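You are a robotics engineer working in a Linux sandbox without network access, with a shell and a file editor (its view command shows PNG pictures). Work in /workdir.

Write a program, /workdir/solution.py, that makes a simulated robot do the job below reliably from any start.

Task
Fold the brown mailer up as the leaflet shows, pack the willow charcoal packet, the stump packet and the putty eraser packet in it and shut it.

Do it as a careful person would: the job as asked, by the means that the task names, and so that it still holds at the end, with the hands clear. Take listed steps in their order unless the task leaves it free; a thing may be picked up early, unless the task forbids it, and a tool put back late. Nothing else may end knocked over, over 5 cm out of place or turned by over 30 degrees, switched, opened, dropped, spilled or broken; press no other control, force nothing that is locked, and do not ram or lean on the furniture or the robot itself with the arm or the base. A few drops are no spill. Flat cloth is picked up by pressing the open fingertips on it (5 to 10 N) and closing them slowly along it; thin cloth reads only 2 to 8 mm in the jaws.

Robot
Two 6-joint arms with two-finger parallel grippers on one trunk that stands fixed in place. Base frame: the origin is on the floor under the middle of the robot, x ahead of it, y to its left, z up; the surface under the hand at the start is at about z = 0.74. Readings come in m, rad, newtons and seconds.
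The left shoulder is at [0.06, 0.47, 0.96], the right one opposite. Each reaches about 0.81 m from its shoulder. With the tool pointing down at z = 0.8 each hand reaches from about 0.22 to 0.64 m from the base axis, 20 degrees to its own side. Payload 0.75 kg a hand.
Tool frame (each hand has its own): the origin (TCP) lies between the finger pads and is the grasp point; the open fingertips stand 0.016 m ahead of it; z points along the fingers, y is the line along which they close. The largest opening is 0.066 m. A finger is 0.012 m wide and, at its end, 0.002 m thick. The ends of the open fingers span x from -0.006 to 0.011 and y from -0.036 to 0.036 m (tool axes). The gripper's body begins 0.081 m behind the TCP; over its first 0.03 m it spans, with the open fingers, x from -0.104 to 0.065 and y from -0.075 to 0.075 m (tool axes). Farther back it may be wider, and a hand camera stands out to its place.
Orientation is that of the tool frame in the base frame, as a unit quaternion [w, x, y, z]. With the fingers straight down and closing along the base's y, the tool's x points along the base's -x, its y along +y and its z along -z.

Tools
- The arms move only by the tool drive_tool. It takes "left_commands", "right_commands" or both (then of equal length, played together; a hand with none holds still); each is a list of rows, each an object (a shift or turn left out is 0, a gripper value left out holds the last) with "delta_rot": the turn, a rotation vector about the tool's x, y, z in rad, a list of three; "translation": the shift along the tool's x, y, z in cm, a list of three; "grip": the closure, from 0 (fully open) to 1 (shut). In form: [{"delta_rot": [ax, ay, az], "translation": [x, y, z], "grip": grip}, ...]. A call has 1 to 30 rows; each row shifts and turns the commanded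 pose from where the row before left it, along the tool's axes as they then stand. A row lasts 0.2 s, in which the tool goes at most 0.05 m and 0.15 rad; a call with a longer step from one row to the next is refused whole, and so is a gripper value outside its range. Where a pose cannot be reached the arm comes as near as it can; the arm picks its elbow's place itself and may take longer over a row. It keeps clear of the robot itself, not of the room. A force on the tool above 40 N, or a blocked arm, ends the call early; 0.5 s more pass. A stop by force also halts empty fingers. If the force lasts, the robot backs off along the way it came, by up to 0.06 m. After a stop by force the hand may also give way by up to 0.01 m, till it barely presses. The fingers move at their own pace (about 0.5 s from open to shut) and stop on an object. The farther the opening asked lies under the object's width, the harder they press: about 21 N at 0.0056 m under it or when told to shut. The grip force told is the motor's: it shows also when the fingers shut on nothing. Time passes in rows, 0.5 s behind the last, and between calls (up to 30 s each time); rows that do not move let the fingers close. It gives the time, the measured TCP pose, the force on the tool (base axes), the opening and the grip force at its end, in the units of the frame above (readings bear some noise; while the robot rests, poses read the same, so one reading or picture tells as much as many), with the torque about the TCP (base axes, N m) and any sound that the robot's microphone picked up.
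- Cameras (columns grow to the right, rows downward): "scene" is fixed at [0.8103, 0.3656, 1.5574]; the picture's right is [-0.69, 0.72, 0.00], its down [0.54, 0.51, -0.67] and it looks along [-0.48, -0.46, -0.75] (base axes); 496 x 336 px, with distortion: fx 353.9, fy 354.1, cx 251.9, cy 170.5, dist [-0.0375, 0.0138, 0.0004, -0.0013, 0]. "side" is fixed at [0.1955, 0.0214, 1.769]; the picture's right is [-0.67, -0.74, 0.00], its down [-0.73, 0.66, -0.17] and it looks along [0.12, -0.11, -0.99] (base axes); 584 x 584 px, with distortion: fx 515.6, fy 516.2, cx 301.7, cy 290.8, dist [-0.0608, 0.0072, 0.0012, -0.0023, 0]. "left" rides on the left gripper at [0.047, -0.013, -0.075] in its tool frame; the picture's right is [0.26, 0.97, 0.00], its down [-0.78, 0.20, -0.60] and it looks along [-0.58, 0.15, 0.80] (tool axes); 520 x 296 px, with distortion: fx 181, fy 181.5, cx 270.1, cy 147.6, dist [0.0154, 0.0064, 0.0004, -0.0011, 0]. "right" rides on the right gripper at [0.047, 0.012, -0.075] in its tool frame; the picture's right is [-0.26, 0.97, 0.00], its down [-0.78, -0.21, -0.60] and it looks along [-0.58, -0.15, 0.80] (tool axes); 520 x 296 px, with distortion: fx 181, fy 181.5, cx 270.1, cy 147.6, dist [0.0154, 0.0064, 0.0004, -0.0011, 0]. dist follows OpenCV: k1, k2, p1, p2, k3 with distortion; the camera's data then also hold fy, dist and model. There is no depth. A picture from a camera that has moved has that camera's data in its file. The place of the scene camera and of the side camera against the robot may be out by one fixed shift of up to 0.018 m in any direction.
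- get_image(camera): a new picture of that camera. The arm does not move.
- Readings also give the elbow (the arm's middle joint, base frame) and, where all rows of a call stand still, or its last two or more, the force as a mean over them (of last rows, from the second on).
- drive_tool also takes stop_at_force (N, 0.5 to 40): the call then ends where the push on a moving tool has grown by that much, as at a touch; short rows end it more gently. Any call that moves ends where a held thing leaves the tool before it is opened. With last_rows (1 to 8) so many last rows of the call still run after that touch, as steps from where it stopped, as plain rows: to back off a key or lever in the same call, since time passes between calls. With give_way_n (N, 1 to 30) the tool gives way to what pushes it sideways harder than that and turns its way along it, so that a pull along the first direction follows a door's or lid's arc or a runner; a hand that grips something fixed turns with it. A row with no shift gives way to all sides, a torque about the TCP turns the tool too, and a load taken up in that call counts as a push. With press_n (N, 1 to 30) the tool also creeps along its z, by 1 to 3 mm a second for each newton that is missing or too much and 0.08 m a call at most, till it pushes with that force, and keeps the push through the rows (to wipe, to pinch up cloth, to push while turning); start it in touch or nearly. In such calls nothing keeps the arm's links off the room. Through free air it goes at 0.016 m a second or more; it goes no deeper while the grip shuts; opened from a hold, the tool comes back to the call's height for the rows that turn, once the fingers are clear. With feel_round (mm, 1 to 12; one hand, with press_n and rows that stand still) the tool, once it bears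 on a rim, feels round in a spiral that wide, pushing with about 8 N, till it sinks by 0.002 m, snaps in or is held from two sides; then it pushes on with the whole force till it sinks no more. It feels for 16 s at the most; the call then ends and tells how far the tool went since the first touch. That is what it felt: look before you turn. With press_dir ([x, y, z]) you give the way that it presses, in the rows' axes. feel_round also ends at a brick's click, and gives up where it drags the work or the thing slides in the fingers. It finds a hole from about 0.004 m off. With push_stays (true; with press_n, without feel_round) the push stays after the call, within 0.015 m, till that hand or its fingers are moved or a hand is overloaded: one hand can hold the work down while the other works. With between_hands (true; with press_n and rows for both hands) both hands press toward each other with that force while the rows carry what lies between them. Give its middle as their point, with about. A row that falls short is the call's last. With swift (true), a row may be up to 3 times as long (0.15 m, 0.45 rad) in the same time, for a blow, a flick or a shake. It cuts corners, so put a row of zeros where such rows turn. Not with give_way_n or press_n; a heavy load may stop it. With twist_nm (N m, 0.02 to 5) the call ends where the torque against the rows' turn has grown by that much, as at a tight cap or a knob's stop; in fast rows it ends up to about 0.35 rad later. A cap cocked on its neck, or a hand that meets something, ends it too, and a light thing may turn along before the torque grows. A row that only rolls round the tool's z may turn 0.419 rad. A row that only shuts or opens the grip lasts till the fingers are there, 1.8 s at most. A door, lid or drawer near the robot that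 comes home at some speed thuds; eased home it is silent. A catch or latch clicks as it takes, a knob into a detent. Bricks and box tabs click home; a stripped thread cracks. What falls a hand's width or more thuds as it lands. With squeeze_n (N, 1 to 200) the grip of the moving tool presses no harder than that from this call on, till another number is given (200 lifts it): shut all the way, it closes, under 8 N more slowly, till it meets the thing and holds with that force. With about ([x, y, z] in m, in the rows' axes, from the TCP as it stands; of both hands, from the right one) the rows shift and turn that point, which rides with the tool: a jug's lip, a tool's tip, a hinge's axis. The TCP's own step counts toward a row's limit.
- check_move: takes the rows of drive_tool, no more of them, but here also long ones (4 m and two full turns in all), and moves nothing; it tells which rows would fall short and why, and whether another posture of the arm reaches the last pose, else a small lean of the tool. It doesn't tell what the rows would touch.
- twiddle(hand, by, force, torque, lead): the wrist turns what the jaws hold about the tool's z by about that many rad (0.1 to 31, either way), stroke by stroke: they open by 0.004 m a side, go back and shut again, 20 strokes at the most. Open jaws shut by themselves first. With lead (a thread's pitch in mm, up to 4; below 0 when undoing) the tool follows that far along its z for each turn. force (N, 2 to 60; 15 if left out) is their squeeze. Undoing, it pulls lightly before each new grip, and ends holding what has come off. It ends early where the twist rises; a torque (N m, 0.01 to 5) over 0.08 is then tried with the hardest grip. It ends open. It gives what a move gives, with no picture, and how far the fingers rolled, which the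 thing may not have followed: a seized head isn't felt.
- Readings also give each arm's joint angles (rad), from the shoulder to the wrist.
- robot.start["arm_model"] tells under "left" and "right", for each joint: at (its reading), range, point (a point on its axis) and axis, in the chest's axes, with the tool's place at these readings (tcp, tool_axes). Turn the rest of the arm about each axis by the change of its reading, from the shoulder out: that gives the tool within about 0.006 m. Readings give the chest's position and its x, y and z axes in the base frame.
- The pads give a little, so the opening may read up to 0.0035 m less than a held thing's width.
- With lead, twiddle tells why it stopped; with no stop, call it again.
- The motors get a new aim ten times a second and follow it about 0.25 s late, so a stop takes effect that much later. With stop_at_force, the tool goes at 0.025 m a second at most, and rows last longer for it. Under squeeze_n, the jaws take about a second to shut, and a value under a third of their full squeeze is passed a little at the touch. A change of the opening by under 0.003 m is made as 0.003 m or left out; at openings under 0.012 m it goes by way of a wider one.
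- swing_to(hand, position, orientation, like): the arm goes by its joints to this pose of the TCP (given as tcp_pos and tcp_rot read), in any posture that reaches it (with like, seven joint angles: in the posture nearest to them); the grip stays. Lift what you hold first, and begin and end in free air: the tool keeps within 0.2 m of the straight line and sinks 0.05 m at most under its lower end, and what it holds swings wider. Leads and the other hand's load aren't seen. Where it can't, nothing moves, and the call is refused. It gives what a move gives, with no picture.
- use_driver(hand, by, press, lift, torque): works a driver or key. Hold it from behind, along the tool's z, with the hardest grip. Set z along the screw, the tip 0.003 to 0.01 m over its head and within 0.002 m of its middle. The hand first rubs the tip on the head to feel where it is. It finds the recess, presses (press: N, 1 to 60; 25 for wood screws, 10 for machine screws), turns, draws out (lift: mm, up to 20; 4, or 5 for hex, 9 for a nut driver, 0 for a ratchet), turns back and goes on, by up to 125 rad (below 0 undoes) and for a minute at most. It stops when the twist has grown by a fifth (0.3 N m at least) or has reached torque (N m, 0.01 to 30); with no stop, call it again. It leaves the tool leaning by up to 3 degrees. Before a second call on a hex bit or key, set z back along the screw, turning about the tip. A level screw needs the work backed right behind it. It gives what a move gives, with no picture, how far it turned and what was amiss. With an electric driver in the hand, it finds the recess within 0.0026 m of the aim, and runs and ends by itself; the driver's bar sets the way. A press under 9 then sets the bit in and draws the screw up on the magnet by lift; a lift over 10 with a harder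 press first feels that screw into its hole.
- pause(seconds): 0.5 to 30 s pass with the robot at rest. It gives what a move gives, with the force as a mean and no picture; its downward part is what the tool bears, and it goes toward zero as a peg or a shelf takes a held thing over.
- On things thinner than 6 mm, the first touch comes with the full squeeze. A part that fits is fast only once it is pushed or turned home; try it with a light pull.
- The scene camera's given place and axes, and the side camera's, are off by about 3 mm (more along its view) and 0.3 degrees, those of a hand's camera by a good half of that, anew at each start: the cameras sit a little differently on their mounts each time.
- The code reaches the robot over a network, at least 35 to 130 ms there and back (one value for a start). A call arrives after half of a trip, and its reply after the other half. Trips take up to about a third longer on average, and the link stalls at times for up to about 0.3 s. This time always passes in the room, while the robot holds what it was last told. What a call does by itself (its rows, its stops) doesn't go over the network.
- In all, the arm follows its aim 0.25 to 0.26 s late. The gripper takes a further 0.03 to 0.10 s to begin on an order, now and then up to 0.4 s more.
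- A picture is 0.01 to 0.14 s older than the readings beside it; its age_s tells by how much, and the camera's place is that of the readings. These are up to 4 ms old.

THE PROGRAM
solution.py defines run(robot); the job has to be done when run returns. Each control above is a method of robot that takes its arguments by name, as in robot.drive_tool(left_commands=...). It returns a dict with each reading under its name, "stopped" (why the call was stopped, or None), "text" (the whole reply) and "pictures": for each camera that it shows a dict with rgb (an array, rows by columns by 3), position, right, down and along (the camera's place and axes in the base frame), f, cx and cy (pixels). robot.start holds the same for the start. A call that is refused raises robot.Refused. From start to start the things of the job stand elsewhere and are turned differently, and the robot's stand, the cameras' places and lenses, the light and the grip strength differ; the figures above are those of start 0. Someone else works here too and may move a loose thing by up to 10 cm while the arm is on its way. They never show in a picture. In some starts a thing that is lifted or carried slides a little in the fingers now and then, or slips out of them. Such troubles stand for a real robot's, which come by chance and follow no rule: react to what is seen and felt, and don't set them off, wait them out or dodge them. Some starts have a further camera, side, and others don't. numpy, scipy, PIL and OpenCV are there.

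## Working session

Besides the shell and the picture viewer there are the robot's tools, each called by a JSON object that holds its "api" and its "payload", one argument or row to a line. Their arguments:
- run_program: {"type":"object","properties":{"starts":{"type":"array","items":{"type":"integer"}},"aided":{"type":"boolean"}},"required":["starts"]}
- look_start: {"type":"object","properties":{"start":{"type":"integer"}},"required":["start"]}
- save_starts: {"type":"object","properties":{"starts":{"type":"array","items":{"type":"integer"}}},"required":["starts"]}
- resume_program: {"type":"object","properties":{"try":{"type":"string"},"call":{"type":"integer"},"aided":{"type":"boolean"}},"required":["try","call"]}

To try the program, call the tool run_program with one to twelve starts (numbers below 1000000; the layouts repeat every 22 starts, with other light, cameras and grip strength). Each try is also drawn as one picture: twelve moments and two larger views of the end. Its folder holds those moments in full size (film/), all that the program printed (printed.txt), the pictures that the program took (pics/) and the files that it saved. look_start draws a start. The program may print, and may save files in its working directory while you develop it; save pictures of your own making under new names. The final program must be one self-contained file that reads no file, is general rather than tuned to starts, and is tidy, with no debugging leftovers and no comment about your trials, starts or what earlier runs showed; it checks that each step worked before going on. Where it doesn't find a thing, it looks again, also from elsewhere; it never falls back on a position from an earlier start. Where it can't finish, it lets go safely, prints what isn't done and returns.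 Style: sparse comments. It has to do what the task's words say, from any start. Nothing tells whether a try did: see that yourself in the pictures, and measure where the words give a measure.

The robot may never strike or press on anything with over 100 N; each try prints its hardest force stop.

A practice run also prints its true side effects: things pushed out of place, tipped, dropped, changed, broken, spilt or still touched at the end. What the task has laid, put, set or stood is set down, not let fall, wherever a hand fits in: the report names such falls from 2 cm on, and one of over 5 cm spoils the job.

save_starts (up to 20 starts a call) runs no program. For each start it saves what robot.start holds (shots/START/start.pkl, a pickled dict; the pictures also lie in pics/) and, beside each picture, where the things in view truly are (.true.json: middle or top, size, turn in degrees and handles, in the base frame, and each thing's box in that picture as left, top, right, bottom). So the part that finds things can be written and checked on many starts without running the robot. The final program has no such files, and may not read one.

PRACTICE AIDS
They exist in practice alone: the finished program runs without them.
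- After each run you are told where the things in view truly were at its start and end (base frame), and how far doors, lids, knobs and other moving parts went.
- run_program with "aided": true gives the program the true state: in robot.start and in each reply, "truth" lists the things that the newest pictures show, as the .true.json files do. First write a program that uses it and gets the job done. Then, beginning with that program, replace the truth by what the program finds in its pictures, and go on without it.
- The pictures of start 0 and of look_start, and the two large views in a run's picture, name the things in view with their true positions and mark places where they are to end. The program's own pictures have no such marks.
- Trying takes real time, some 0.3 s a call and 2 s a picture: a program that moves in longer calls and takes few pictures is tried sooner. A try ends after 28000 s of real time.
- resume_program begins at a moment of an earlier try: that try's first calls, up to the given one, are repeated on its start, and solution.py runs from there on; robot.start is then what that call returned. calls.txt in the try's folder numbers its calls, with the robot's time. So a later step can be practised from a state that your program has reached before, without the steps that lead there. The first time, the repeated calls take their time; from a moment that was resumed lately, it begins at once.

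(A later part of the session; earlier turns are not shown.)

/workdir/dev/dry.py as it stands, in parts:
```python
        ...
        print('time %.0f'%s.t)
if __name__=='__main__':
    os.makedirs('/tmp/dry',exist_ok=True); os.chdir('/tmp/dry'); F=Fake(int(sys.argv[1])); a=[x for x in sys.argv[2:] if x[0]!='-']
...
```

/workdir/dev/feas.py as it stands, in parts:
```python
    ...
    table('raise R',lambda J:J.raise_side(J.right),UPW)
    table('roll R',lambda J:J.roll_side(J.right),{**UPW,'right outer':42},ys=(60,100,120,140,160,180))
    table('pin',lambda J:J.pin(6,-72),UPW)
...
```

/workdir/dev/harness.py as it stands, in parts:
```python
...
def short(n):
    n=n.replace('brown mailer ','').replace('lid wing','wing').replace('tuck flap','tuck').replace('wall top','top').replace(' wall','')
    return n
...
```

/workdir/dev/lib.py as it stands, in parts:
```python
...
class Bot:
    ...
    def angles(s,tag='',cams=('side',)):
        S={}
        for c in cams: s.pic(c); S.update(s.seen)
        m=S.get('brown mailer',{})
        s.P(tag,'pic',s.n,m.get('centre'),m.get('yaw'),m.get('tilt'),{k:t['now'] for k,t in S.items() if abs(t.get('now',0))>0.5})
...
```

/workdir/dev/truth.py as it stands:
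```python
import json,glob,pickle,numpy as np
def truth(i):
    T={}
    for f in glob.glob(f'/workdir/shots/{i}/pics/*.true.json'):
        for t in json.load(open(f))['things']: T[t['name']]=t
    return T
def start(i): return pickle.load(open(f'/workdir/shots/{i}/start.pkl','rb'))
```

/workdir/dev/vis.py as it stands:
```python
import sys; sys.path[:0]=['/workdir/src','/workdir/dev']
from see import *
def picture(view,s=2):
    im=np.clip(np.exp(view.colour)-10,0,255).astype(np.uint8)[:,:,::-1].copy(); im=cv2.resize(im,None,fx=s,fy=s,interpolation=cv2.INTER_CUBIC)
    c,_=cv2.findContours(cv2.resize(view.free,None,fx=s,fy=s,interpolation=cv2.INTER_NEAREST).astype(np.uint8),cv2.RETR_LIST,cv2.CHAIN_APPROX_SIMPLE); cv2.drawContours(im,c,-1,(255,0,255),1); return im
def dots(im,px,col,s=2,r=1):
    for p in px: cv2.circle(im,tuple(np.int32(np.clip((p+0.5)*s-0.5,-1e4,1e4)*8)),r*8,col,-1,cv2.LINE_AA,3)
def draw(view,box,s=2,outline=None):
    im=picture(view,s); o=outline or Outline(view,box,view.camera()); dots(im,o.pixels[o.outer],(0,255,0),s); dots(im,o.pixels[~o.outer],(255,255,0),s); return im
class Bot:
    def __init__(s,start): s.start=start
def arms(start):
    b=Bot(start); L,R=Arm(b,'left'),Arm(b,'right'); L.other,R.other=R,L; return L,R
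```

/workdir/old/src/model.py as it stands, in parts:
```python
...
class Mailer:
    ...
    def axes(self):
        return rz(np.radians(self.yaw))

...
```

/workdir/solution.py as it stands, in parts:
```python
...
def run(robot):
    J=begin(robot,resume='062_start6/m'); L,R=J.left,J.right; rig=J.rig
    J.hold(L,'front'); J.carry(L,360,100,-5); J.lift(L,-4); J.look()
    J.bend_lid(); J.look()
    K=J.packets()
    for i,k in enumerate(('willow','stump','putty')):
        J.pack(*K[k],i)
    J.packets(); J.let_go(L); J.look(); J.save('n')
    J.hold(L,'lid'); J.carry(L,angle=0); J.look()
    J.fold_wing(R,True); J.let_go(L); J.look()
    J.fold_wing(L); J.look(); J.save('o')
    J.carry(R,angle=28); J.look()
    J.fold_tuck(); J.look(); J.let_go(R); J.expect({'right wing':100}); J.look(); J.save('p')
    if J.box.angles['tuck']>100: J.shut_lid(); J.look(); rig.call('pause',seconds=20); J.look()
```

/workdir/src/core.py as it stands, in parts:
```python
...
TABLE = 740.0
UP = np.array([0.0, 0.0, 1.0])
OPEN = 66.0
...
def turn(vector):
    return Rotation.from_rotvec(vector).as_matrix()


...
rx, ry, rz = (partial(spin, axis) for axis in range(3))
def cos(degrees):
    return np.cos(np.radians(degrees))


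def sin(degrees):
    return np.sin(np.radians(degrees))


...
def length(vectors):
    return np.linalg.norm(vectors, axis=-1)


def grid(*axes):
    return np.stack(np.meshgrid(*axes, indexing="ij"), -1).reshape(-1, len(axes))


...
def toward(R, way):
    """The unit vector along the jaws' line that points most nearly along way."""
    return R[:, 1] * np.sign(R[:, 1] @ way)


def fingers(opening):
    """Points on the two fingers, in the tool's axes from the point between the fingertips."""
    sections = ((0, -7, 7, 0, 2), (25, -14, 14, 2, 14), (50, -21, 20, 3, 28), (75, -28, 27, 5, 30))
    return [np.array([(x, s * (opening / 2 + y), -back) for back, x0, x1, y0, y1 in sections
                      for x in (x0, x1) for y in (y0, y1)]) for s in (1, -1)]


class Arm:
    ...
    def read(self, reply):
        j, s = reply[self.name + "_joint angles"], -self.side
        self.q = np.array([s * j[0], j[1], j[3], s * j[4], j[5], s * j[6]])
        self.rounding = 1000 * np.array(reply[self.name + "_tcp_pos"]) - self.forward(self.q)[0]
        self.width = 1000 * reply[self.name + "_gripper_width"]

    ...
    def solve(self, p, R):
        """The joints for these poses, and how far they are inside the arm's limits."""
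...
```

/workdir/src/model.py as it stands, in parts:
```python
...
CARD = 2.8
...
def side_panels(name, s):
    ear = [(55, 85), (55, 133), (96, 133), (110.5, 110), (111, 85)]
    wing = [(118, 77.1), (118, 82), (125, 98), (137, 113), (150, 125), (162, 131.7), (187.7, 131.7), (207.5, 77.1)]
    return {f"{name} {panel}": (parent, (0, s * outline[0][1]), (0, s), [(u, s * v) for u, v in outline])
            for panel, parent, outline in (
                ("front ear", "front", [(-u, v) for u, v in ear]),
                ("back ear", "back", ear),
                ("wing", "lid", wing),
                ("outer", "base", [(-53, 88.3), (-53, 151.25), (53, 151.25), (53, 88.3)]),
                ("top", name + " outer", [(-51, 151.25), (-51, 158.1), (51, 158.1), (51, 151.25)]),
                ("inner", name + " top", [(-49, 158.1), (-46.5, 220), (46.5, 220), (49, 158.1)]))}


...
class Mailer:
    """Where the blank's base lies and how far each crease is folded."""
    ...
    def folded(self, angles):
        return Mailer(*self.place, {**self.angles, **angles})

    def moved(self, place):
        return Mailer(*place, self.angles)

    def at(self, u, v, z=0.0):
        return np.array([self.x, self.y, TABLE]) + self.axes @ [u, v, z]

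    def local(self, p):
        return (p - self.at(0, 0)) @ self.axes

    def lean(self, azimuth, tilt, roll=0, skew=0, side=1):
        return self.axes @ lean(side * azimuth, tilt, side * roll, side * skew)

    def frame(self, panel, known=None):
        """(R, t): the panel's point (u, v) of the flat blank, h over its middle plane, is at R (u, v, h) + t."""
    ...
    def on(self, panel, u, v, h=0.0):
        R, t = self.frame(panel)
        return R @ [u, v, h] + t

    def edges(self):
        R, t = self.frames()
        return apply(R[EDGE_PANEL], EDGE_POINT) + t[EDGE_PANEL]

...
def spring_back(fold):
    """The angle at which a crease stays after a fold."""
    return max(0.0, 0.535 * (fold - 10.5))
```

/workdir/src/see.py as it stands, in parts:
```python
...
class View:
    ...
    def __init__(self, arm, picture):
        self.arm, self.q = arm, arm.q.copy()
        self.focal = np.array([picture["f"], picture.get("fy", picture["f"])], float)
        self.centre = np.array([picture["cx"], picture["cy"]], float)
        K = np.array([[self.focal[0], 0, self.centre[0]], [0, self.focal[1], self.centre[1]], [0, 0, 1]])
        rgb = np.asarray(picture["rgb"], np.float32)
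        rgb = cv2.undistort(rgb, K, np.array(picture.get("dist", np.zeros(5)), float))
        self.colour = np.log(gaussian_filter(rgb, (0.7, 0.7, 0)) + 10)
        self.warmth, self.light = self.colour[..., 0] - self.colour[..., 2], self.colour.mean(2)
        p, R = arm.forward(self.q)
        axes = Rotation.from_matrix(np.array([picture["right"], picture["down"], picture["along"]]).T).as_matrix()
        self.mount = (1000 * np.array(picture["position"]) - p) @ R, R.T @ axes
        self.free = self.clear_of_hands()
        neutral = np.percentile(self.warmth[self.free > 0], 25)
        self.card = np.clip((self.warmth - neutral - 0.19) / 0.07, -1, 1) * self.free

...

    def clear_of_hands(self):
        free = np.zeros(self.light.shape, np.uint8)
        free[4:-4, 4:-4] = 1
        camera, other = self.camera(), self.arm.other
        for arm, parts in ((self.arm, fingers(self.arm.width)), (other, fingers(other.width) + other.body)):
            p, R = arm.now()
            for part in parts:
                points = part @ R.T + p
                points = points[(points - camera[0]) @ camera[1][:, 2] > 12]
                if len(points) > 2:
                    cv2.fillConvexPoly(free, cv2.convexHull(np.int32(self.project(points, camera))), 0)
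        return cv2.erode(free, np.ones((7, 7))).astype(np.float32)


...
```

View /workdir/v/004_start3.png

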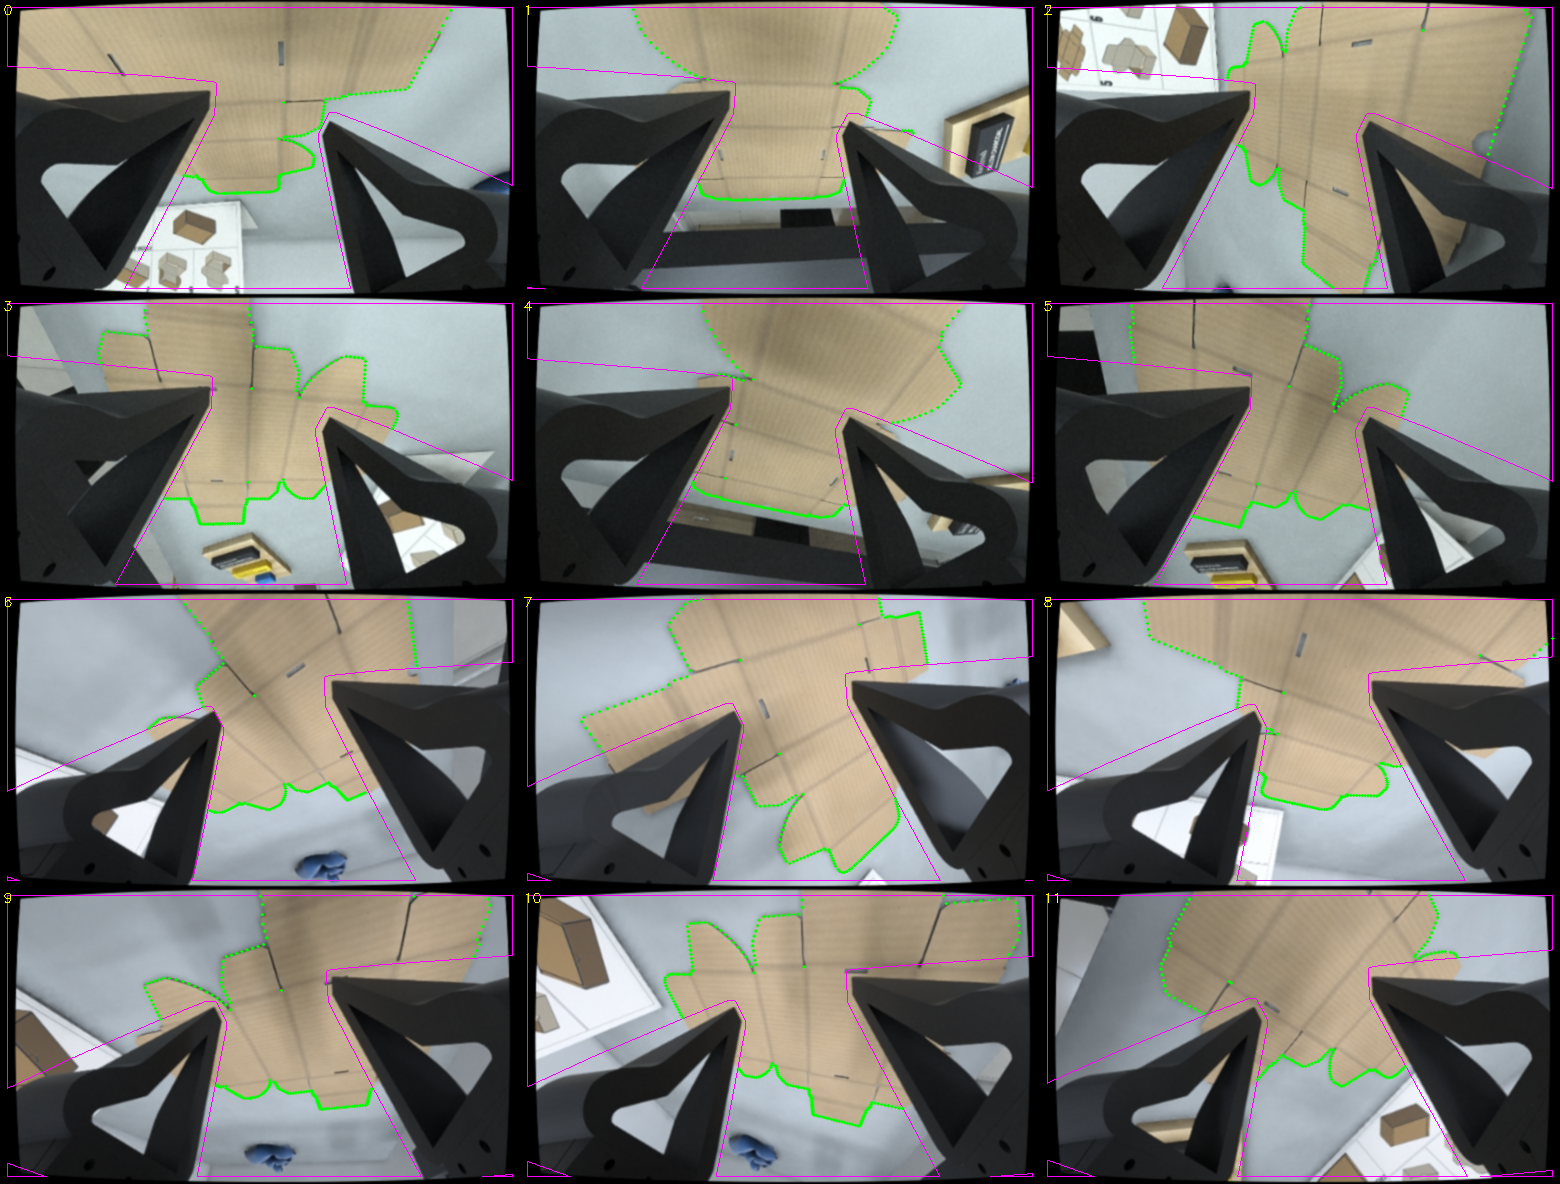

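```bash
cd /workdir && python3 - <<'E'
s=open('src/see.py').read()
s=s.replace("""        rgb = np.asarray(picture["rgb"], np.float32)
        rgb = cv2.undistort(rgb, K, np.array(picture.get("dist", np.zeros(5)), float))
""","""        rgb, lens = np.asarray(picture["rgb"], np.float32), np.array(picture.get("dist", np.zeros(5)), float)
        rgb, framed = cv2.undistort(rgb, K, lens), cv2.undistort(np.ones_like(rgb[..., 0]), K, lens)
""").replace("self.free = self.clear_of_hands()","self.free = self.without_hands(np.uint8(framed > 0.99))")
s=s.replace("""    def clear_of_hands(self):
        free = np.zeros(self.light.shape, np.uint8)
        free[4:-4, 4:-4] = 1
""","""    def without_hands(self, free):
""").replace("cv2.erode(free, np.ones((7, 7)))","cv2.erode(free, np.ones((5, 5)), borderValue=0)")
open('src/see.py','w').write(s)
E
cat > src/steps.py <<'E'
from model import *

# How each hand is held for a step: azimuth, tilt and roll as for the left side of the blank;
# for "roll" the roll, skew and place along the wall; for a hold the tilt and roll.
ATTITUDE = {
    "left": {"front ear": (-90, 45, 90), "back ear": (-75, 55, 90), "side": (-90, 42, -90), "roll": (90, 13, -4),
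             "front": (40, 180), "lid": (65, 180)},
    "right": {"front ear": (-100, 35, 60), "back ear": (-75, 55, 90), "side": (-90, 42, -90), "roll": (90, 18, -8),
              "front": (42, 0), "back": (70, 0), "lid": (70, 180)},
}
HOLDS = {"front": (-96.5, 50, 40), "back": (95.5, 70, 85), "lid": (172, 50, 100)}
CREASING = 90


class Steps:
    """The moves that fold and pack the mailer, each from where the model has it."""

    def note(self, *a, **k): pass
    tips = tab = note

    def expect(self, angles):
        self.box = self.box.folded(angles)

    def rise(self, arm, height=120, back=0):
        p, R = arm.aim()
        p = p - R[:, 2] * back
        arm.move((p, R), (np.r_[p[:2], max(p[2], TABLE + height)], R))

    def lift(self, holder, height):
        p, R = holder.aim()
        holder.move((p + UP * height, R), step=6)

    def drag_way(self, place):
        start = self.box.place
        return [self.box.moved(start + (place - start) * [min(1, 1.4 * t), min(1, 1.4 * t), t]) for t in np.linspace(0, 1, 9)]

    def drag(self, place, depth=12):
        """Slides the flat blank with both fingertips on its base."""
        arm, box, way = self.left, self.box, self.drag_way(place)
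        R = box.lean(0, 0)
        self.travel(arm, (box.at(0, 0, 90), R), OPEN)
        arm.move((box.at(0, 0, 12), R))
        arm.settle()
        arm.move((box.at(0, 0, CARD - depth), R), step=3)
        arm.move(*[(m.at(0, 0, CARD - depth), m.lean(0, 0)) for m in way[1:]], step=8)
        self.box = way[-1]
        arm.move((self.box.at(0, 0, 12), self.box.lean(0, 0)), step=5)
        self.rise(arm)

    def pinch_ear(self, wall, depth=5, tilt=3.6):
        """Starts the fold of a left ear that lies flat: one fingertip at its edge, the other on top by its crease."""
        arm, box = self.left, self.box
        u, inward = 76 if wall == "back" else -76, -box.axes[:, 1]
        R = box.lean(-90, tilt, -90)
        p = box.at(u, 137.5) + toward(R, inward) * OPEN / 2
        self.travel(arm, (p + UP * 70, R), OPEN)
        arm.pressing = True
        arm.move((p + UP * 25, R), (p + UP * 8, R), step=9)
        arm.anchor()
        arm.move((p - UP * 0.2, R), step=3)
        self.tips("down")
        arm.jaws(50, rows=1)
        arm.move((p - UP * depth, R), step=3)
        arm.jaws(0, squeeze=7, rows=1)
        self.tips("squeezed")
        width, tip = arm.width, arm.now()[0] + toward(R, inward) * arm.width / 2
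        tip[2] = TABLE + CARD - depth

        def turned(a, lift=0):
            R = box.lean(-90, -a, -90)
            return tip + (48 - width) * (UP * sin(a) + inward * (1 - cos(a))) + UP * lift - toward(R, inward) * width / 2, R

        arm.move(*[turned(a) for a in (-2, 0, 2, *range(5, 46, 5))])
        self.tips("45")
        arm.pressing = False
        arm.jaws(60, rows=1)
        arm.move(turned(38, 16), turned(15, 45), turned(0, 90), step=15)
        self.expect({f"left {wall} ear": 17})

    def raise_wall(self, wall):
        """Takes the wall's left ear by its faces and turns the wall up with it."""
        arm, box = self.left, self.box
        ear, (u, skew, top) = f"left {wall} ear", (80, 30, 80) if wall == "back" else (-78, 0, 45)

        def grasp(a):
            R, t = box.folded({wall: a, ear: 45}).frame(ear)
            return R @ [u, 85 + 24, 0] + t, R @ lean(-90 - skew, 90, -90)

        p, R = grasp(0)
        aside = box.axes @ [0, 35, 0]
        self.travel(arm, (p + aside + UP * 90, R), 36)
        arm.move((p + aside + UP * 2, R))
        arm.settle()
        arm.move((p + UP, R), step=8)
        arm.jaws(0, rows=1)
        self.note("ear held")
        arm.move(*[grasp(a) for a in np.linspace(0, top, 13)[1:]], step=15)
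        self.note("wall up")
        arm.move(*[grasp(a) for a in np.linspace(top, spring_back(top) + 3, 7)[1:]], step=15)
        arm.jaws(36, rows=1)
        self.rise(arm, back=70)
        self.expect({wall: spring_back(top), ear: 22})

    def fold_wall(self, wall, dwell=0):
        """Takes the wall's left ear by its faces and lays the wall right over, so that it springs back to upright."""
        arm, box = self.left, self.box
        ear, (g, skew, roll) = f"left {wall} ear", (1, 39, 90) if wall == "back" else (-1, 42, -90)

        def grasp(a, skew=skew):
            R, t = box.folded({wall: a, ear: np.interp(a, [0, 30, 60, 100, 155], [50, 40, 30, 0, -30])}).frame(ear)
            return R @ [87 * g, 108, 0] + t - UP * np.interp(a, [30, 90], [0, 1.5]), R @ lean(-90 - g * skew, 90, roll)

        start = box.angles[wall]
        p, R = grasp(start)
        aside = box.axes @ [0, 38, 0]
        self.travel(arm, (p + aside + UP * 70, grasp(start, skew - 15)[1]), 36)
        arm.move((p + aside + UP * 2, R))
        arm.settle()
        arm.move((p + UP, R), step=8)
        arm.jaws(0, rows=1)
        arm.move(*[grasp(a) for a in np.linspace(start, 152, 24)[1:]], step=15)
        arm.wait(dwell)
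        self.note("over")
        arm.move(*[grasp(a) for a in np.linspace(152, 90, 11)[1:]], step=15)
        arm.jaws(30, rows=1)
        p, R = arm.aim()
        arm.move((p - R[:, 2] * 40, R), (p - R[:, 2] * 60 + aside * 2, R))
        self.expect({wall: 85, ear: 0})

    def hold(self, arm, panel):
        """Takes the front wall from above, or the back wall or the lid from the side, by its faces."""
        (tilt, roll), (u, v, depth), (R, t) = ATTITUDE[arm.name][panel], HOLDS[panel], self.box.frame(panel)
        p, R = R @ [u, v * arm.side, 0] + t, R @ ry(np.sign(u) * np.pi / 2) @ lean(-90 * arm.side, tilt, roll * arm.side)
        self.travel(arm, (p - R[:, 2] * (depth + 20) + UP * 50, R), 44)
        arm.move((p - R[:, 2] * depth, R))
        arm.anchor()
        arm.move((p, R), step=15)
        arm.jaws(0, rows=4)
        arm.holds = panel

    def let_go(self, arm):
        arm.jaws(36)
        (p, R), depth = arm.aim(), HOLDS[arm.holds][2]
        arm.holds = None
        arm.move((p - R[:, 2] * depth, R), (p - R[:, 2] * (depth + 20) + UP * 50, R))

    def carry(self, arm, place=None, angle=None):
        """Slides the box over the table, or turns the held panel, with the arm that holds it."""
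        box, panel, (p, R), way = self.box, arm.holds, arm.aim(), []
        R0, t0 = box.frame(panel)
        new = np.r_[box.place if place is None else place, box.angles[panel] if angle is None else angle]
        for *place, angle in np.linspace(np.r_[box.place, box.angles[panel]], new, 9)[1:]:
            self.box = box.moved(place).folded({panel: angle})
            R1, t1 = self.box.frame(panel)
            way.append((R1 @ R0.T @ (p - t0) + t1, R1 @ R0.T @ R))
        arm.move(*way, step=10)

    def sweep_ear(self, arm, wall, dwell=CREASING):
        box, s = self.box, arm.side
        panel, g = f"{arm.name} {wall} ear", 1 if wall == "back" else -1
        R = box.lean(*ATTITUDE[arm.name][wall + " ear"], side=s)

        def push(a):
            return box.folded({panel: a}).on(panel, g * np.interp(a, [50, 95], [80, 66]), s * 122, -4), R

        p = push(-25)[0]
        away, clear = box.axes @ [0, s * 70, 45], box.axes @ [0, s * 100, 85]
        self.travel(arm, (p + clear, R), 0)
        arm.move((p + away, R), (p + away / 4, R))
        arm.anchor()
        arm.move((p, R), *[push(a) for a in range(-15, 151, 11)], step=8)
        arm.wait(dwell)
        self.note("ear")
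        arm.move(*[push(a) for a in range(140, 49, -15)], step=10)
        p = push(50)[0]
        arm.move((p + away, R), (p + clear, R))
        self.expect({panel: 85})

    def raise_side(self, arm):
        """The other hand lifts the box, so that a finger gets under the side's free edge and can turn it up."""
        box, s = self.box, arm.side
        inward, R = box.axes @ [0, -s, 0], box.lean(*ATTITUDE[arm.name]["side"], side=s)

        def hook(a, ahead=2.0):
            m = box.folded({arm.name + " outer": a})
            tip = m.on(arm.name + " inner", -25, s * 220, -1.4) + R[:, 2] * 22
            if a + box.angles[arm.name + " top"] + box.angles[arm.name + " inner"] > 48:
                tip = m.on(arm.name + " inner", -25, s * 198, -1.4)
            return tip + inward * ahead + toward(R, inward) * 22 + UP * max(0, TABLE + 7 - tip[2]), R

        p = hook(0, -34)[0]
        self.travel(arm, (p + UP * 110, R), 44)
        self.lift(arm.other, 26)
        arm.move((p + UP * 14, R))
        arm.anchor()
        arm.move((p, R), step=5)
        self.tips("before", arm)
        arm.move(hook(0), hook(10), step=6)
        self.lift(arm.other, -26)
        arm.move(*[hook(a) for a in np.linspace(12, 96, 22)], step=10)
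        self.note("side up")
        arm.move(*[hook(a) for a in range(88, 39, -8)], step=15)
        self.rise(arm, back=50)
        self.expect({arm.name + " outer": 42})

    def roll_side(self, arm):
        """One finger pushes the inner wall over and down, the other comes down outside, and the jaws close."""
        box, s = self.box, arm.side
        inward = box.axes @ [0, -s, 0]
        roll, skew, u = ATTITUDE[arm.name]["roll"]
        R = box.lean(-90, 0, roll, skew, side=s)

        def inner(p, opening=48):
            return p - toward(R, inward) * opening / 2, R

        def behind(a):
            return box.folded({arm.name + " outer": a}).on(arm.name + " inner", u, s * 200, -10)

        start = box.angles[arm.name + " outer"]
        p = inner(behind(start) - inward * 34)[0]
        self.travel(arm, (p + UP * 70, R), 48)
        arm.move((p, R))
        arm.anchor()
        arm.move(*[inner(behind(a)) for a in np.linspace(start, 84, 8)], step=10)
        arm.move(*[inner(box.at(u, s * (85 + 39 * cos(a)), 65 + 37 * sin(a))) for a in range(100, 181, 10)], step=6)
        arm.move(inner(box.at(u, s * 46, 20)), inner(box.at(u, s * 46, 9)), step=6)
        self.tab("down", arm)
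        gaps = np.arange(44, 15, -4)
        arm.play([inner(box.at(u, s * (92 - w), 9), w) for w in gaps], gaps, squeeze_n=15)
        p = box.at(u, s * 85.5, 9)
        arm.move((p, R), step=1, opening=0)
        arm.jaws(0, squeeze=21)
        self.tab("shut", arm)
        arm.jaws(0, squeeze=6, rows=1)
        arm.move(*[(p, box.lean(-90, -tilt, roll, skew, side=s)) for tilt in (3, 6, 9, 9)])
        self.tab("tilted", arm)
        arm.jaws(24, rows=1)
        self.tab("open", arm)
        self.expect({f"{arm.name} {panel}": 90 for panel in ("outer", "top", "inner", "front ear", "back ear")})
        arm.move((p - R[:, 2] * 40, R), (box.at(u, s * 85, 82), R))
        arm.jaws(0, rows=1)
        arm.settle()
        arm.pressing = True
        arm.move((box.at(u, s * 84, 59), R), step=3)
        self.tab("pressed", arm)
        arm.pressing = False
        self.rise(arm, back=70)

    def bend_lid(self):
        """Bends the lid back, to make room for the hand."""
        arm, box = self.right, self.box
        R = box.lean(30, 40)

        def push(a):
            return box.folded({"lid": a}).on("lid", 190, -48, 3), R

        p = push(20)[0]
        self.travel(arm, (p - R[:, 2] * 70, R), 0)
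        arm.move((p, R))
        arm.anchor()
        arm.move(*[push(a) for a in range(10, -86, -5)], step=12)
        self.note("lid back")
        arm.move(*[push(a) for a in range(-75, -14, 10)], (p - R[:, 2] * 70, R), step=15)
        self.expect({"lid": -40})

    def pick(self, p, R):
        arm = self.right
        self.travel(arm, (p + UP * 90, R), 62)
        arm.move((p + UP * 30, R))
        arm.anchor()
        arm.move((p, R), step=6)
        arm.jaws(0, squeeze=8, rows=1)
        arm.move((p + UP * 20, R), (p + UP * 75, R), step=15)

    def put(self, goal, R):
        arm, box, width = self.right, self.box, self.right.width
        over = np.r_[goal[:2], TABLE + 100]
        self.travel(arm, (box.at(-15, -170, 115), R))
        arm.move((over, R), (over - UP * 15, R))
        arm.anchor()
        arm.move((goal + UP * 10, R), (goal, R), step=6)
        arm.settle(2)
        self.tips("down", arm)
        arm.jaws(width + 7, rows=2)
        arm.move((over + UP * 20, R), step=12)
        arm.move((box.at(-15, -150, 135), R))

    def fold_wing(self, arm, keep=False):
        """One finger sweeps the wing round while the other passes behind the lid; with keep, the jaws then hold both."""
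        box, s = self.box, arm.side
        panel, (tilt, roll), F = arm.name + " wing", ATTITUDE[arm.name]["lid"], box.frame("lid")[0]
        R, forward = F @ ry(np.pi / 2) @ lean(-90 * s, tilt, roll * s), F[:, 2]

        def push(a):
            give = 30 * cos(min(a, 100)) * forward - 9 * s * sin(a) * F[:, 1]
            return box.folded({panel: a}).on(panel, 172, s * 117, -3) + give - forward * 30, R

        p = push(0)[0] - forward * 58
        self.travel(arm, (p - R[:, 2] * 60 + UP * 50, R), 60)
        arm.move((p - R[:, 2] * 40, R), (p, R))
        arm.anchor()
        arm.move(*[push(a) for a in range(0, 131, 10)], step=8)
        if keep:
            gaps = np.arange(56, 7, -4)
            heights = np.minimum(gaps - 2, (gaps + 8) * 30 / 68)
            arm.play([(box.on("lid", 172, s * (77 - np.sqrt(36 ** 2 - n ** 2)), n - w / 2), R) for w, n in zip(gaps, heights)], gaps)
            arm.jaws(0, rows=2)
            arm.holds = "lid"
            self.expect({panel: 172})
        else:
            arm.move(push(143), step=8)
            arm.wait(30)
            self.note("wing")
            p = push(90)[0] + F[:, 1] * s * 40
            arm.move(push(125), push(110), (p, R), (p - R[:, 2] * 40 + UP * 50, R), step=12)
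            self.expect({panel: 90})

    def fold_tuck(self):
        """One finger sweeps the tuck over and down, the other comes down behind the lid."""
        arm, box = self.left, self.box
        R, back = box.lean(-90, 0), box.axes[:, 0]

        def push(a):
            grip, give = box.on("lid", 172, 25), turn(-box.axes[:, 1] * np.radians(7 + 10 * cos(a)))
            return grip + give @ (box.folded({"tuck": a}).on("tuck", 256, 25, 6) - grip) + back * 30, R

        p = box.on("tuck", 256, 25, -30) + back * 30
        self.travel(arm, (p + UP * 70, R), 60)
        arm.move((p, R))
        arm.anchor()
        arm.move(*[push(a) for a in range(0, 121, 10)], step=8)
        self.expect({"tuck": 120})
        gaps, p = np.arange(56, 39, -4), arm.aim()[0]
        arm.play([(p - back * (60 - w) / 2, R) for w in gaps], gaps)
        arm.holds = "lid"

    def shut_lid(self):
        """Lowers the lid between the jaws till the tuck is inside the front wall, then presses it home."""
        arm = self.left
        self.carry(arm, angle=64)
        self.note("tuck in")
        box, back = self.box, self.box.axes[:, 0]

        def press(a, w):
            R = box.lean(-90, 0, 0, np.interp(a, [64, 85], [29, 0]))
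            return box.folded({"lid": a}).on("lid", 180, 25, -1.4) - toward(R, back) * w / 2, R

        arm.move(press(64, 40), step=8)
        steps = [(64, 48), (65, 56), (67, 66)] + [(a, 66) for a in range(70, 97, 3)]
        arm.pressing = True
        arm.play([press(a, w) for a, w in steps], [w for _, w in steps])
        self.note("pressed")
        arm.pressing, arm.holds = False, None
        self.rise(arm, 170)
        self.expect({"lid": 90, "tuck": 90, "right wing": 100})


class Ghost:
    """Stands in for an arm while steps are rehearsed, and notes its poses."""

    def __init__(self, arm):
        self.name, self.side, self.width, self.holds = arm.name, arm.side, 45.0, None
        self.opening, self.poses, self.openings, self.legs = OPEN, [], [], [0]

    def play(self, poses, opening=None, **_):
        self.openings += list(np.broadcast_to(self.opening if opening is None else opening, len(poses)))
        self.poses += poses
        self.opening = self.openings[-1]

    def move(self, *way, opening=None, **_):
        self.play(list(way), opening)

    def jaws(self, opening, **_):
        self.opening = opening

    def aim(self):
        return self.poses[-1]

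    def rest(self, *_):
        pass

    now, anchor, settle, wait = aim, rest, rest, rest


class Rehearsal(Steps):
    """Goes through steps with the mailer at the origin, without moving."""

    def __init__(self, job):
        self.left, self.right, self.box = Ghost(job.left), Ghost(job.right), job.box.moved((0, 0, 0))
        self.left.other, self.right.other = self.right, self.left
        self.card = [self.box.edges()]

    def travel(self, arm, pose, opening=None):
        arm.legs.append(len(arm.poses))
        arm.move(pose, opening=opening)
E
cat > /tmp/p1.py <<'E'
import sys,pickle,time; sys.path[:0]=['/workdir/src','/workdir/dev']
from vis import *
from steps import *
import steps
from truth import truth,start
np.set_printoptions(precision=0,suppress=True,linewidth=220)
class J: pass
J.left,J.right=arms(start(6))
def layout(i):
    T=truth(i); m=T['brown mailer']; K=[T[k] for k in T if 'stump' in k][0]
    b=Mailer(*(1000*np.array(m['centre'][:2])),m['yaw']+90); return b,Mailer(*(1000*np.array(K['centre'][:2])),K['yaw'])
def outside(q): return length(np.maximum(q,0))+np.minimum(q.max(-1),0)
def room(P,board,far=648):
    x,z=P[...,0],P[...,2]
    return [outside(np.stack([x-185,z-833],-1)),far+0.68*np.maximum(z-TABLE-28,0)-x,outside(abs(board.local(P))-[70,130,35])]
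def thin(P,s=12): return P[np.unique(np.round(P/s),axis=0,return_index=True)[1]]
def rehearse(script,ang):
    J.box=Mailer(0,0,0).folded(ang); r=Rehearsal(J); script(r); return r
def slack(r,places):
    Z=rz(np.radians(places[:,2])); T=np.c_[places[:,:2],np.zeros(len(places))]; out=np.full(len(places),99.); cloud=[]
    for g,a in ((r.left,J.left),(r.right,J.right)):
        if not g.poses: continue
        p,R=map(np.array,zip(*g.poses)); q,s=a.solve(p@Z.transpose(0,2,1)+T[:,None],Z[:,None]@R)
        jump=abs(np.diff(q,axis=1)).max(2); jump[:,[k-1 for k in g.legs if k]]=0
        out=np.minimum(out,np.where(jump.max(1)>2.5,-20,s.min(1)))
        cloud+=[np.vstack(a.body+fingers(w))@Rr.T+pp for (pp,Rr),w in zip(g.poses,g.openings)]
    C=thin(np.vstack(cloud)); C=C[(C[:,2]<880)|(C[:,0]>200)]
    return out,C@Z.transpose(0,2,1)+T[:,None],thin(np.vstack(r.card))@Z.transpose(0,2,1)+T[:,None]
W={'front':87,'back':87}; LD={**W,**{'left '+k:90 for k in ('outer','top','inner','front ear','back ear')}}; RE={**LD,'right front ear':88,'right back ear':88}
TR={**RE,**{'right '+k:90 for k in ('outer','top','inner')}}
def A(r):
    for f in (r.pinch_ear,r.raise_wall,r.fold_wall):
        for w in ('back','front'): f(w)
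def B1(r): r.hold(r.right,'front'); r.carry(r.right,angle=79); r.sweep_ear(r.left,'front'); r.let_go(r.right)
def B2(r): r.hold(r.right,'back'); r.sweep_ear(r.left,'back'); r.raise_side(r.left); r.roll_side(r.left); r.let_go(r.right)
def C(r): r.hold(r.left,'front'); r.sweep_ear(r.right,'back'); r.sweep_ear(r.right,'front'); r.raise_side(r.right)
def D(r): r.hold(r.left,'front'); r.roll_side(r.right)
def E(r): r.hold(r.left,'front'); r.bend_lid(); r.put(r.box.at(-3,5,10),r.box.lean(90,22,180)); r.put(r.box.at(-3,5,42),r.box.lean(90,22,180))
def F(r): r.hold(r.left,'lid'); r.carry(r.left,angle=0); r.fold_wing(r.right,True); r.let_go(r.left); r.fold_wing(r.left); r.carry(r.right,angle=28); r.fold_tuck(); r.let_go(r.right); r.shut_lid()
PH={'A':(A,{}),'B1':(B1,W),'B2':(B2,W),'C':(C,LD),'D':(D,{**RE,'right outer':42}),'E':(E,TR),'F':(F,{**TR,'lid':-40})}
PL=grid(np.arange(320,461,15),np.arange(40,321,20),np.arange(-35,36,7)).astype(float)
def table(name,lays=range(22),PL=PL):
    r=rehearse(*PH[name]); s,Cl,card=slack(r,PL); ok=s>-5; P,s,Cl,card=PL[ok],s[ok],Cl[ok],card[ok]; o=[]
    for i in lays:
        b,board=layout(i); e=b.edges(); edge,far=e[:,0].min(),max(648,e[:,0].max())
        sup=np.array([[-51,88],[-51,-88]]+([[-96,133]] if name=='A' else []))
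        m=np.array([s]+[k.min(1) for k in room(Cl,board,far)]+[k.min(1)+d for k,d in zip(room(card,board,far)[1:],(15,0))]+[(P[:,:1]+cos(P[:,2:])*sup[:,0]-sin(P[:,2:])*sup[:,1]).min(1)-edge+20])
        k=m.min(0).argmax(); o.append('%d:%.0f %s(%d,%d,%d)'%(i,m[:,k].min(),['reach','plat','leaf','board','cleaf','cboard','edge'][m[:,k].argmin()],*P[k]))
    print(name,' '.join(o))
if __name__=='__main__':
    for n in PH: table(n)
E
time python3 /tmp/p1.py
```

```text
A 0:15 reach(335,200,-21) 1:15 reach(335,200,-21) 2:15 reach(335,200,-21) 3:15 reach(335,200,-21) 4:15 reach(365,200,-14) 5:15 reach(395,200,-7) 6:15 reach(335,200,-21) 7:15 leaf(395,200,-7) 8:15 reach(335,200,-21) 9:15 reach(335,200,-21) 10:15 reach(335,200,-21) 11:15 reach(395,200,-7) 12:15 reach(335,200,-21) 13:15 reach(395,260,-7) 14:15 reach(335,200,-21) 15:15 reach(335,200,-21) 16:15 reach(335,200,-21) 17:15 reach(335,200,-21) 18:14 reach(350,300,-14) 19:15 reach(395,200,-7) 20:15 reach(425,240,0) 21:15 reach(365,200,-14)
B1 0:27 reach(455,140,14) 1:24 cboard(455,160,7) 2:27 reach(455,140,14) 3:27 reach(455,140,14) 4:27 reach(455,140,14) 5:27 reach(455,140,14) 6:27 reach(455,140,14) 7:27 reach(455,140,14) 8:27 reach(455,140,14) 9:27 reach(455,140,14) 10:20 reach(425,180,-35) 11:27 reach(455,140,14) 12:27 reach(455,140,14) 13:20 reach(425,180,-35) 14:23 reach(440,180,7) 15:24 reach(455,160,7) 16:27 reach(455,140,14) 17:27 reach(455,140,14) 18:20 reach(410,180,-35) 19:27 reach(455,140,14) 20:20 reach(425,180,-35) 21:23 reach(440,180,7)
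B2 0:21 reach(440,100,0) 1:15 reach(335,120,-7) 2:26 reach(425,80,0) 3:23 reach(395,100,7) 4:17 reach(380,140,7) 5:14 board(365,160,7) 6:23 reach(395,100,7) 7:23 reach(395,100,7) 8:26 reach(410,60,7) 9:23 reach(365,60,-7) 10:18 reach(350,140,0) 11:27 reach(440,60,0) 12:19 reach(365,140,7) 13:11 reach(335,180,0) 14:12 board(350,160,0) 15:17 reach(350,100,-7) 16:24 reach(410,100,0) 17:25 reach(380,40,-7) 18:0 reach(395,300,-35) 19:24 reach(440,80,0) 20:7 cboard(365,180,0) 21:11 reach(335,180,0)
C 0:9 board(350,180,7) 1:9 board(365,180,0) 2:16 reach(350,160,7) 3:10 reach(335,160,0) 4:6 board(350,200,0) 5:4 reach(335,220,0) 6:16 reach(350,160,7) 7:16 reach(350,160,7) 8:16 reach(350,160,7) 9:16 reach(350,160,7) 10:15 reach(350,120,0) 11:13 reach(335,140,0) 12:8 board(455,80,7) 13:8 board(335,160,0) 14:6 reach(350,200,0) 15:11 reach(335,100,0) 16:15 reach(350,120,0) 17:16 reach(350,160,7) 18:-3 board(335,220,-7) 19:12 reach(350,180,7) 20:-1 board(365,200,-7) 21:1 plat(320,220,0)
D 0:32 board(410,40,-28) 1:28 reach(395,80,-7) 2:36 reach(425,40,-21) 3:36 plat(410,40,-21) 4:31 cboard(410,60,-14) 5:23 reach(380,100,0) 6:36 reach(425,40,-21) 7:34 reach(410,40,-28) 8:36 reach(425,40,-21) 9:36 reach(425,40,-21) 10:33 reach(395,60,-14) 11:36 reach(425,40,-21) 12:32 board(395,60,-14) 13:20 reach(365,120,7) 14:23 reach(380,100,0) 15:28 reach(395,80,-7) 16:36 reach(425,40,-21) 17:36 reach(425,40,-21) 18:7 reach(365,140,14) 19:32 board(410,40,-28) 20:16 reach(365,120,0) 21:21 cboard(380,100,-7)
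E 0:25 reach(410,60,-7) 1:25 reach(410,60,-7) 2:25 reach(410,60,-7) 3:25 reach(410,60,-7) 4:25 reach(410,60,-7) 5:25 board(410,60,-7) 6:25 reach(410,60,-7) 7:25 reach(410,60,-7) 8:25 reach(410,60,-7) 9:25 reach(410,60,-7) 10:24 reach(395,60,-7) 11:25 reach(410,60,-7) 12:25 reach(410,60,-7) 13:23 reach(365,80,-7) 14:25 board(410,60,-7) 15:25 reach(410,60,-7) 16:25 reach(410,60,-7) 17:25 reach(410,60,-7) 18:17 reach(320,100,-7) 19:25 reach(410,60,-7) 20:22 edge(380,80,-7) 21:25 board(410,60,-7)
F 0:30 reach(350,160,7) 1:22 reach(320,200,0) 2:34 reach(350,140,7) 3:30 reach(350,160,7) 4:29 reach(335,180,7) 5:21 reach(380,200,0) 6:34 reach(350,140,7) 7:34 reach(350,140,7) 8:34 reach(350,140,7) 9:30 reach(350,160,7) 10:21 reach(320,180,-7) 11:30 reach(350,120,0) 12:30 reach(350,160,7) 13:14 reach(350,80,-14) 14:21 board(320,200,7) 15:23 board(335,180,7) 16:34 reach(350,140,7) 17:34 reach(350,140,7) 18:10 board(320,120,14) 19:34 reach(350,140,7) 20:12 board(395,200,0) 21:22 plat(320,200,7)
real	0m31.965s
user	0m28.693s
sys	0m2.752s
```

```bash
cd /workdir && cat > /tmp/p2.py <<'E'
exec(open('/tmp/p1.py').read().split("if __name__")[0])
def room(P,board,far=648):
    x,z=P[...,0],P[...,2]; q=abs(board.local(P))
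    return [outside(np.stack([x-185,z-833],-1)),far+0.68*np.maximum(z-TABLE-28,0)-x,np.minimum(outside(q-[70,130,18]),outside(q-[58,105,34]))]
def H(f): return lambda r:(r.hold(r.left,'front'),f(r))
PH.update({'Cb':(H(lambda r:r.sweep_ear(r.right,'back')),LD),'Cf':(H(lambda r:r.sweep_ear(r.right,'front')),{**LD,'right back ear':88}),'Cr':(H(lambda r:r.raise_side(r.right)),RE),
 'Bh':(lambda r:(r.hold(r.right,'back'),r.let_go(r.right)),W)})
if __name__=='__main__':
    for n in ('B2','Bh','Cb','Cf','Cr','D'): table(n,(0,1,4,5,10,13,14,18,20,21))
E
time python3 /tmp/p2.py
```

```text
B2 0:23 reach(395,100,7) 1:16 reach(350,160,0) 4:18 reach(380,140,0) 5:15 reach(365,160,7) 10:21 board(350,80,-7) 13:13 reach(350,120,-7) 14:13 board(350,160,0) 18:4 reach(320,120,-14) 20:7 cboard(365,180,0) 21:11 reach(335,180,0)
Bh 0:39 reach(320,140,7) 1:31 board(320,180,0) 4:31 reach(320,200,0) 5:28 board(365,200,-7) 10:34 reach(320,180,0) 13:25 edge(350,200,-7) 14:28 reach(335,200,-7) 18:24 reach(320,240,-7) 20:23 board(395,200,-14) 21:24 board(350,220,-7)
Cb 0:20 reach(365,120,7) 1:13 reach(440,100,-35) 4:16 reach(350,160,7) 5:12 reach(350,180,7) 10:20 board(365,60,-7) 13:13 reach(335,140,0) 14:12 plat(425,120,-35) 18:11 board(425,200,-35) 20:12 plat(425,140,-35) 21:12 plat(425,200,-35)
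Cf 0:26 reach(380,180,0) 1:26 reach(380,180,0) 4:26 reach(380,180,0) 5:26 reach(380,180,0) 10:26 reach(380,180,0) 13:19 plat(335,200,0) 14:26 reach(380,180,0) 18:8 cboard(350,220,-7) 20:19 reach(380,200,-7) 21:24 reach(350,200,0)
Cr 0:26 board(365,200,7) 1:20 reach(350,160,0) 4:13 board(365,240,0) 5:18 reach(455,120,14) 10:24 board(365,200,7) 13:20 reach(380,220,0) 14:19 reach(335,160,0) 18:10 board(335,240,0) 20:13 reach(380,200,-7) 21:10 reach(350,200,-7)
D 0:34 reach(410,40,-28) 1:28 reach(395,80,-7) 4:33 board(395,60,-14) 5:27 reach(380,80,-7) 10:33 reach(395,60,-14) 13:20 reach(365,120,7) 14:27 reach(380,80,-7) 18:7 reach(365,140,14) 20:19 cboard(380,100,-7) 21:23 reach(380,100,0)
real	0m17.577s
user	0m16.268s
sys	0m1.311s
```

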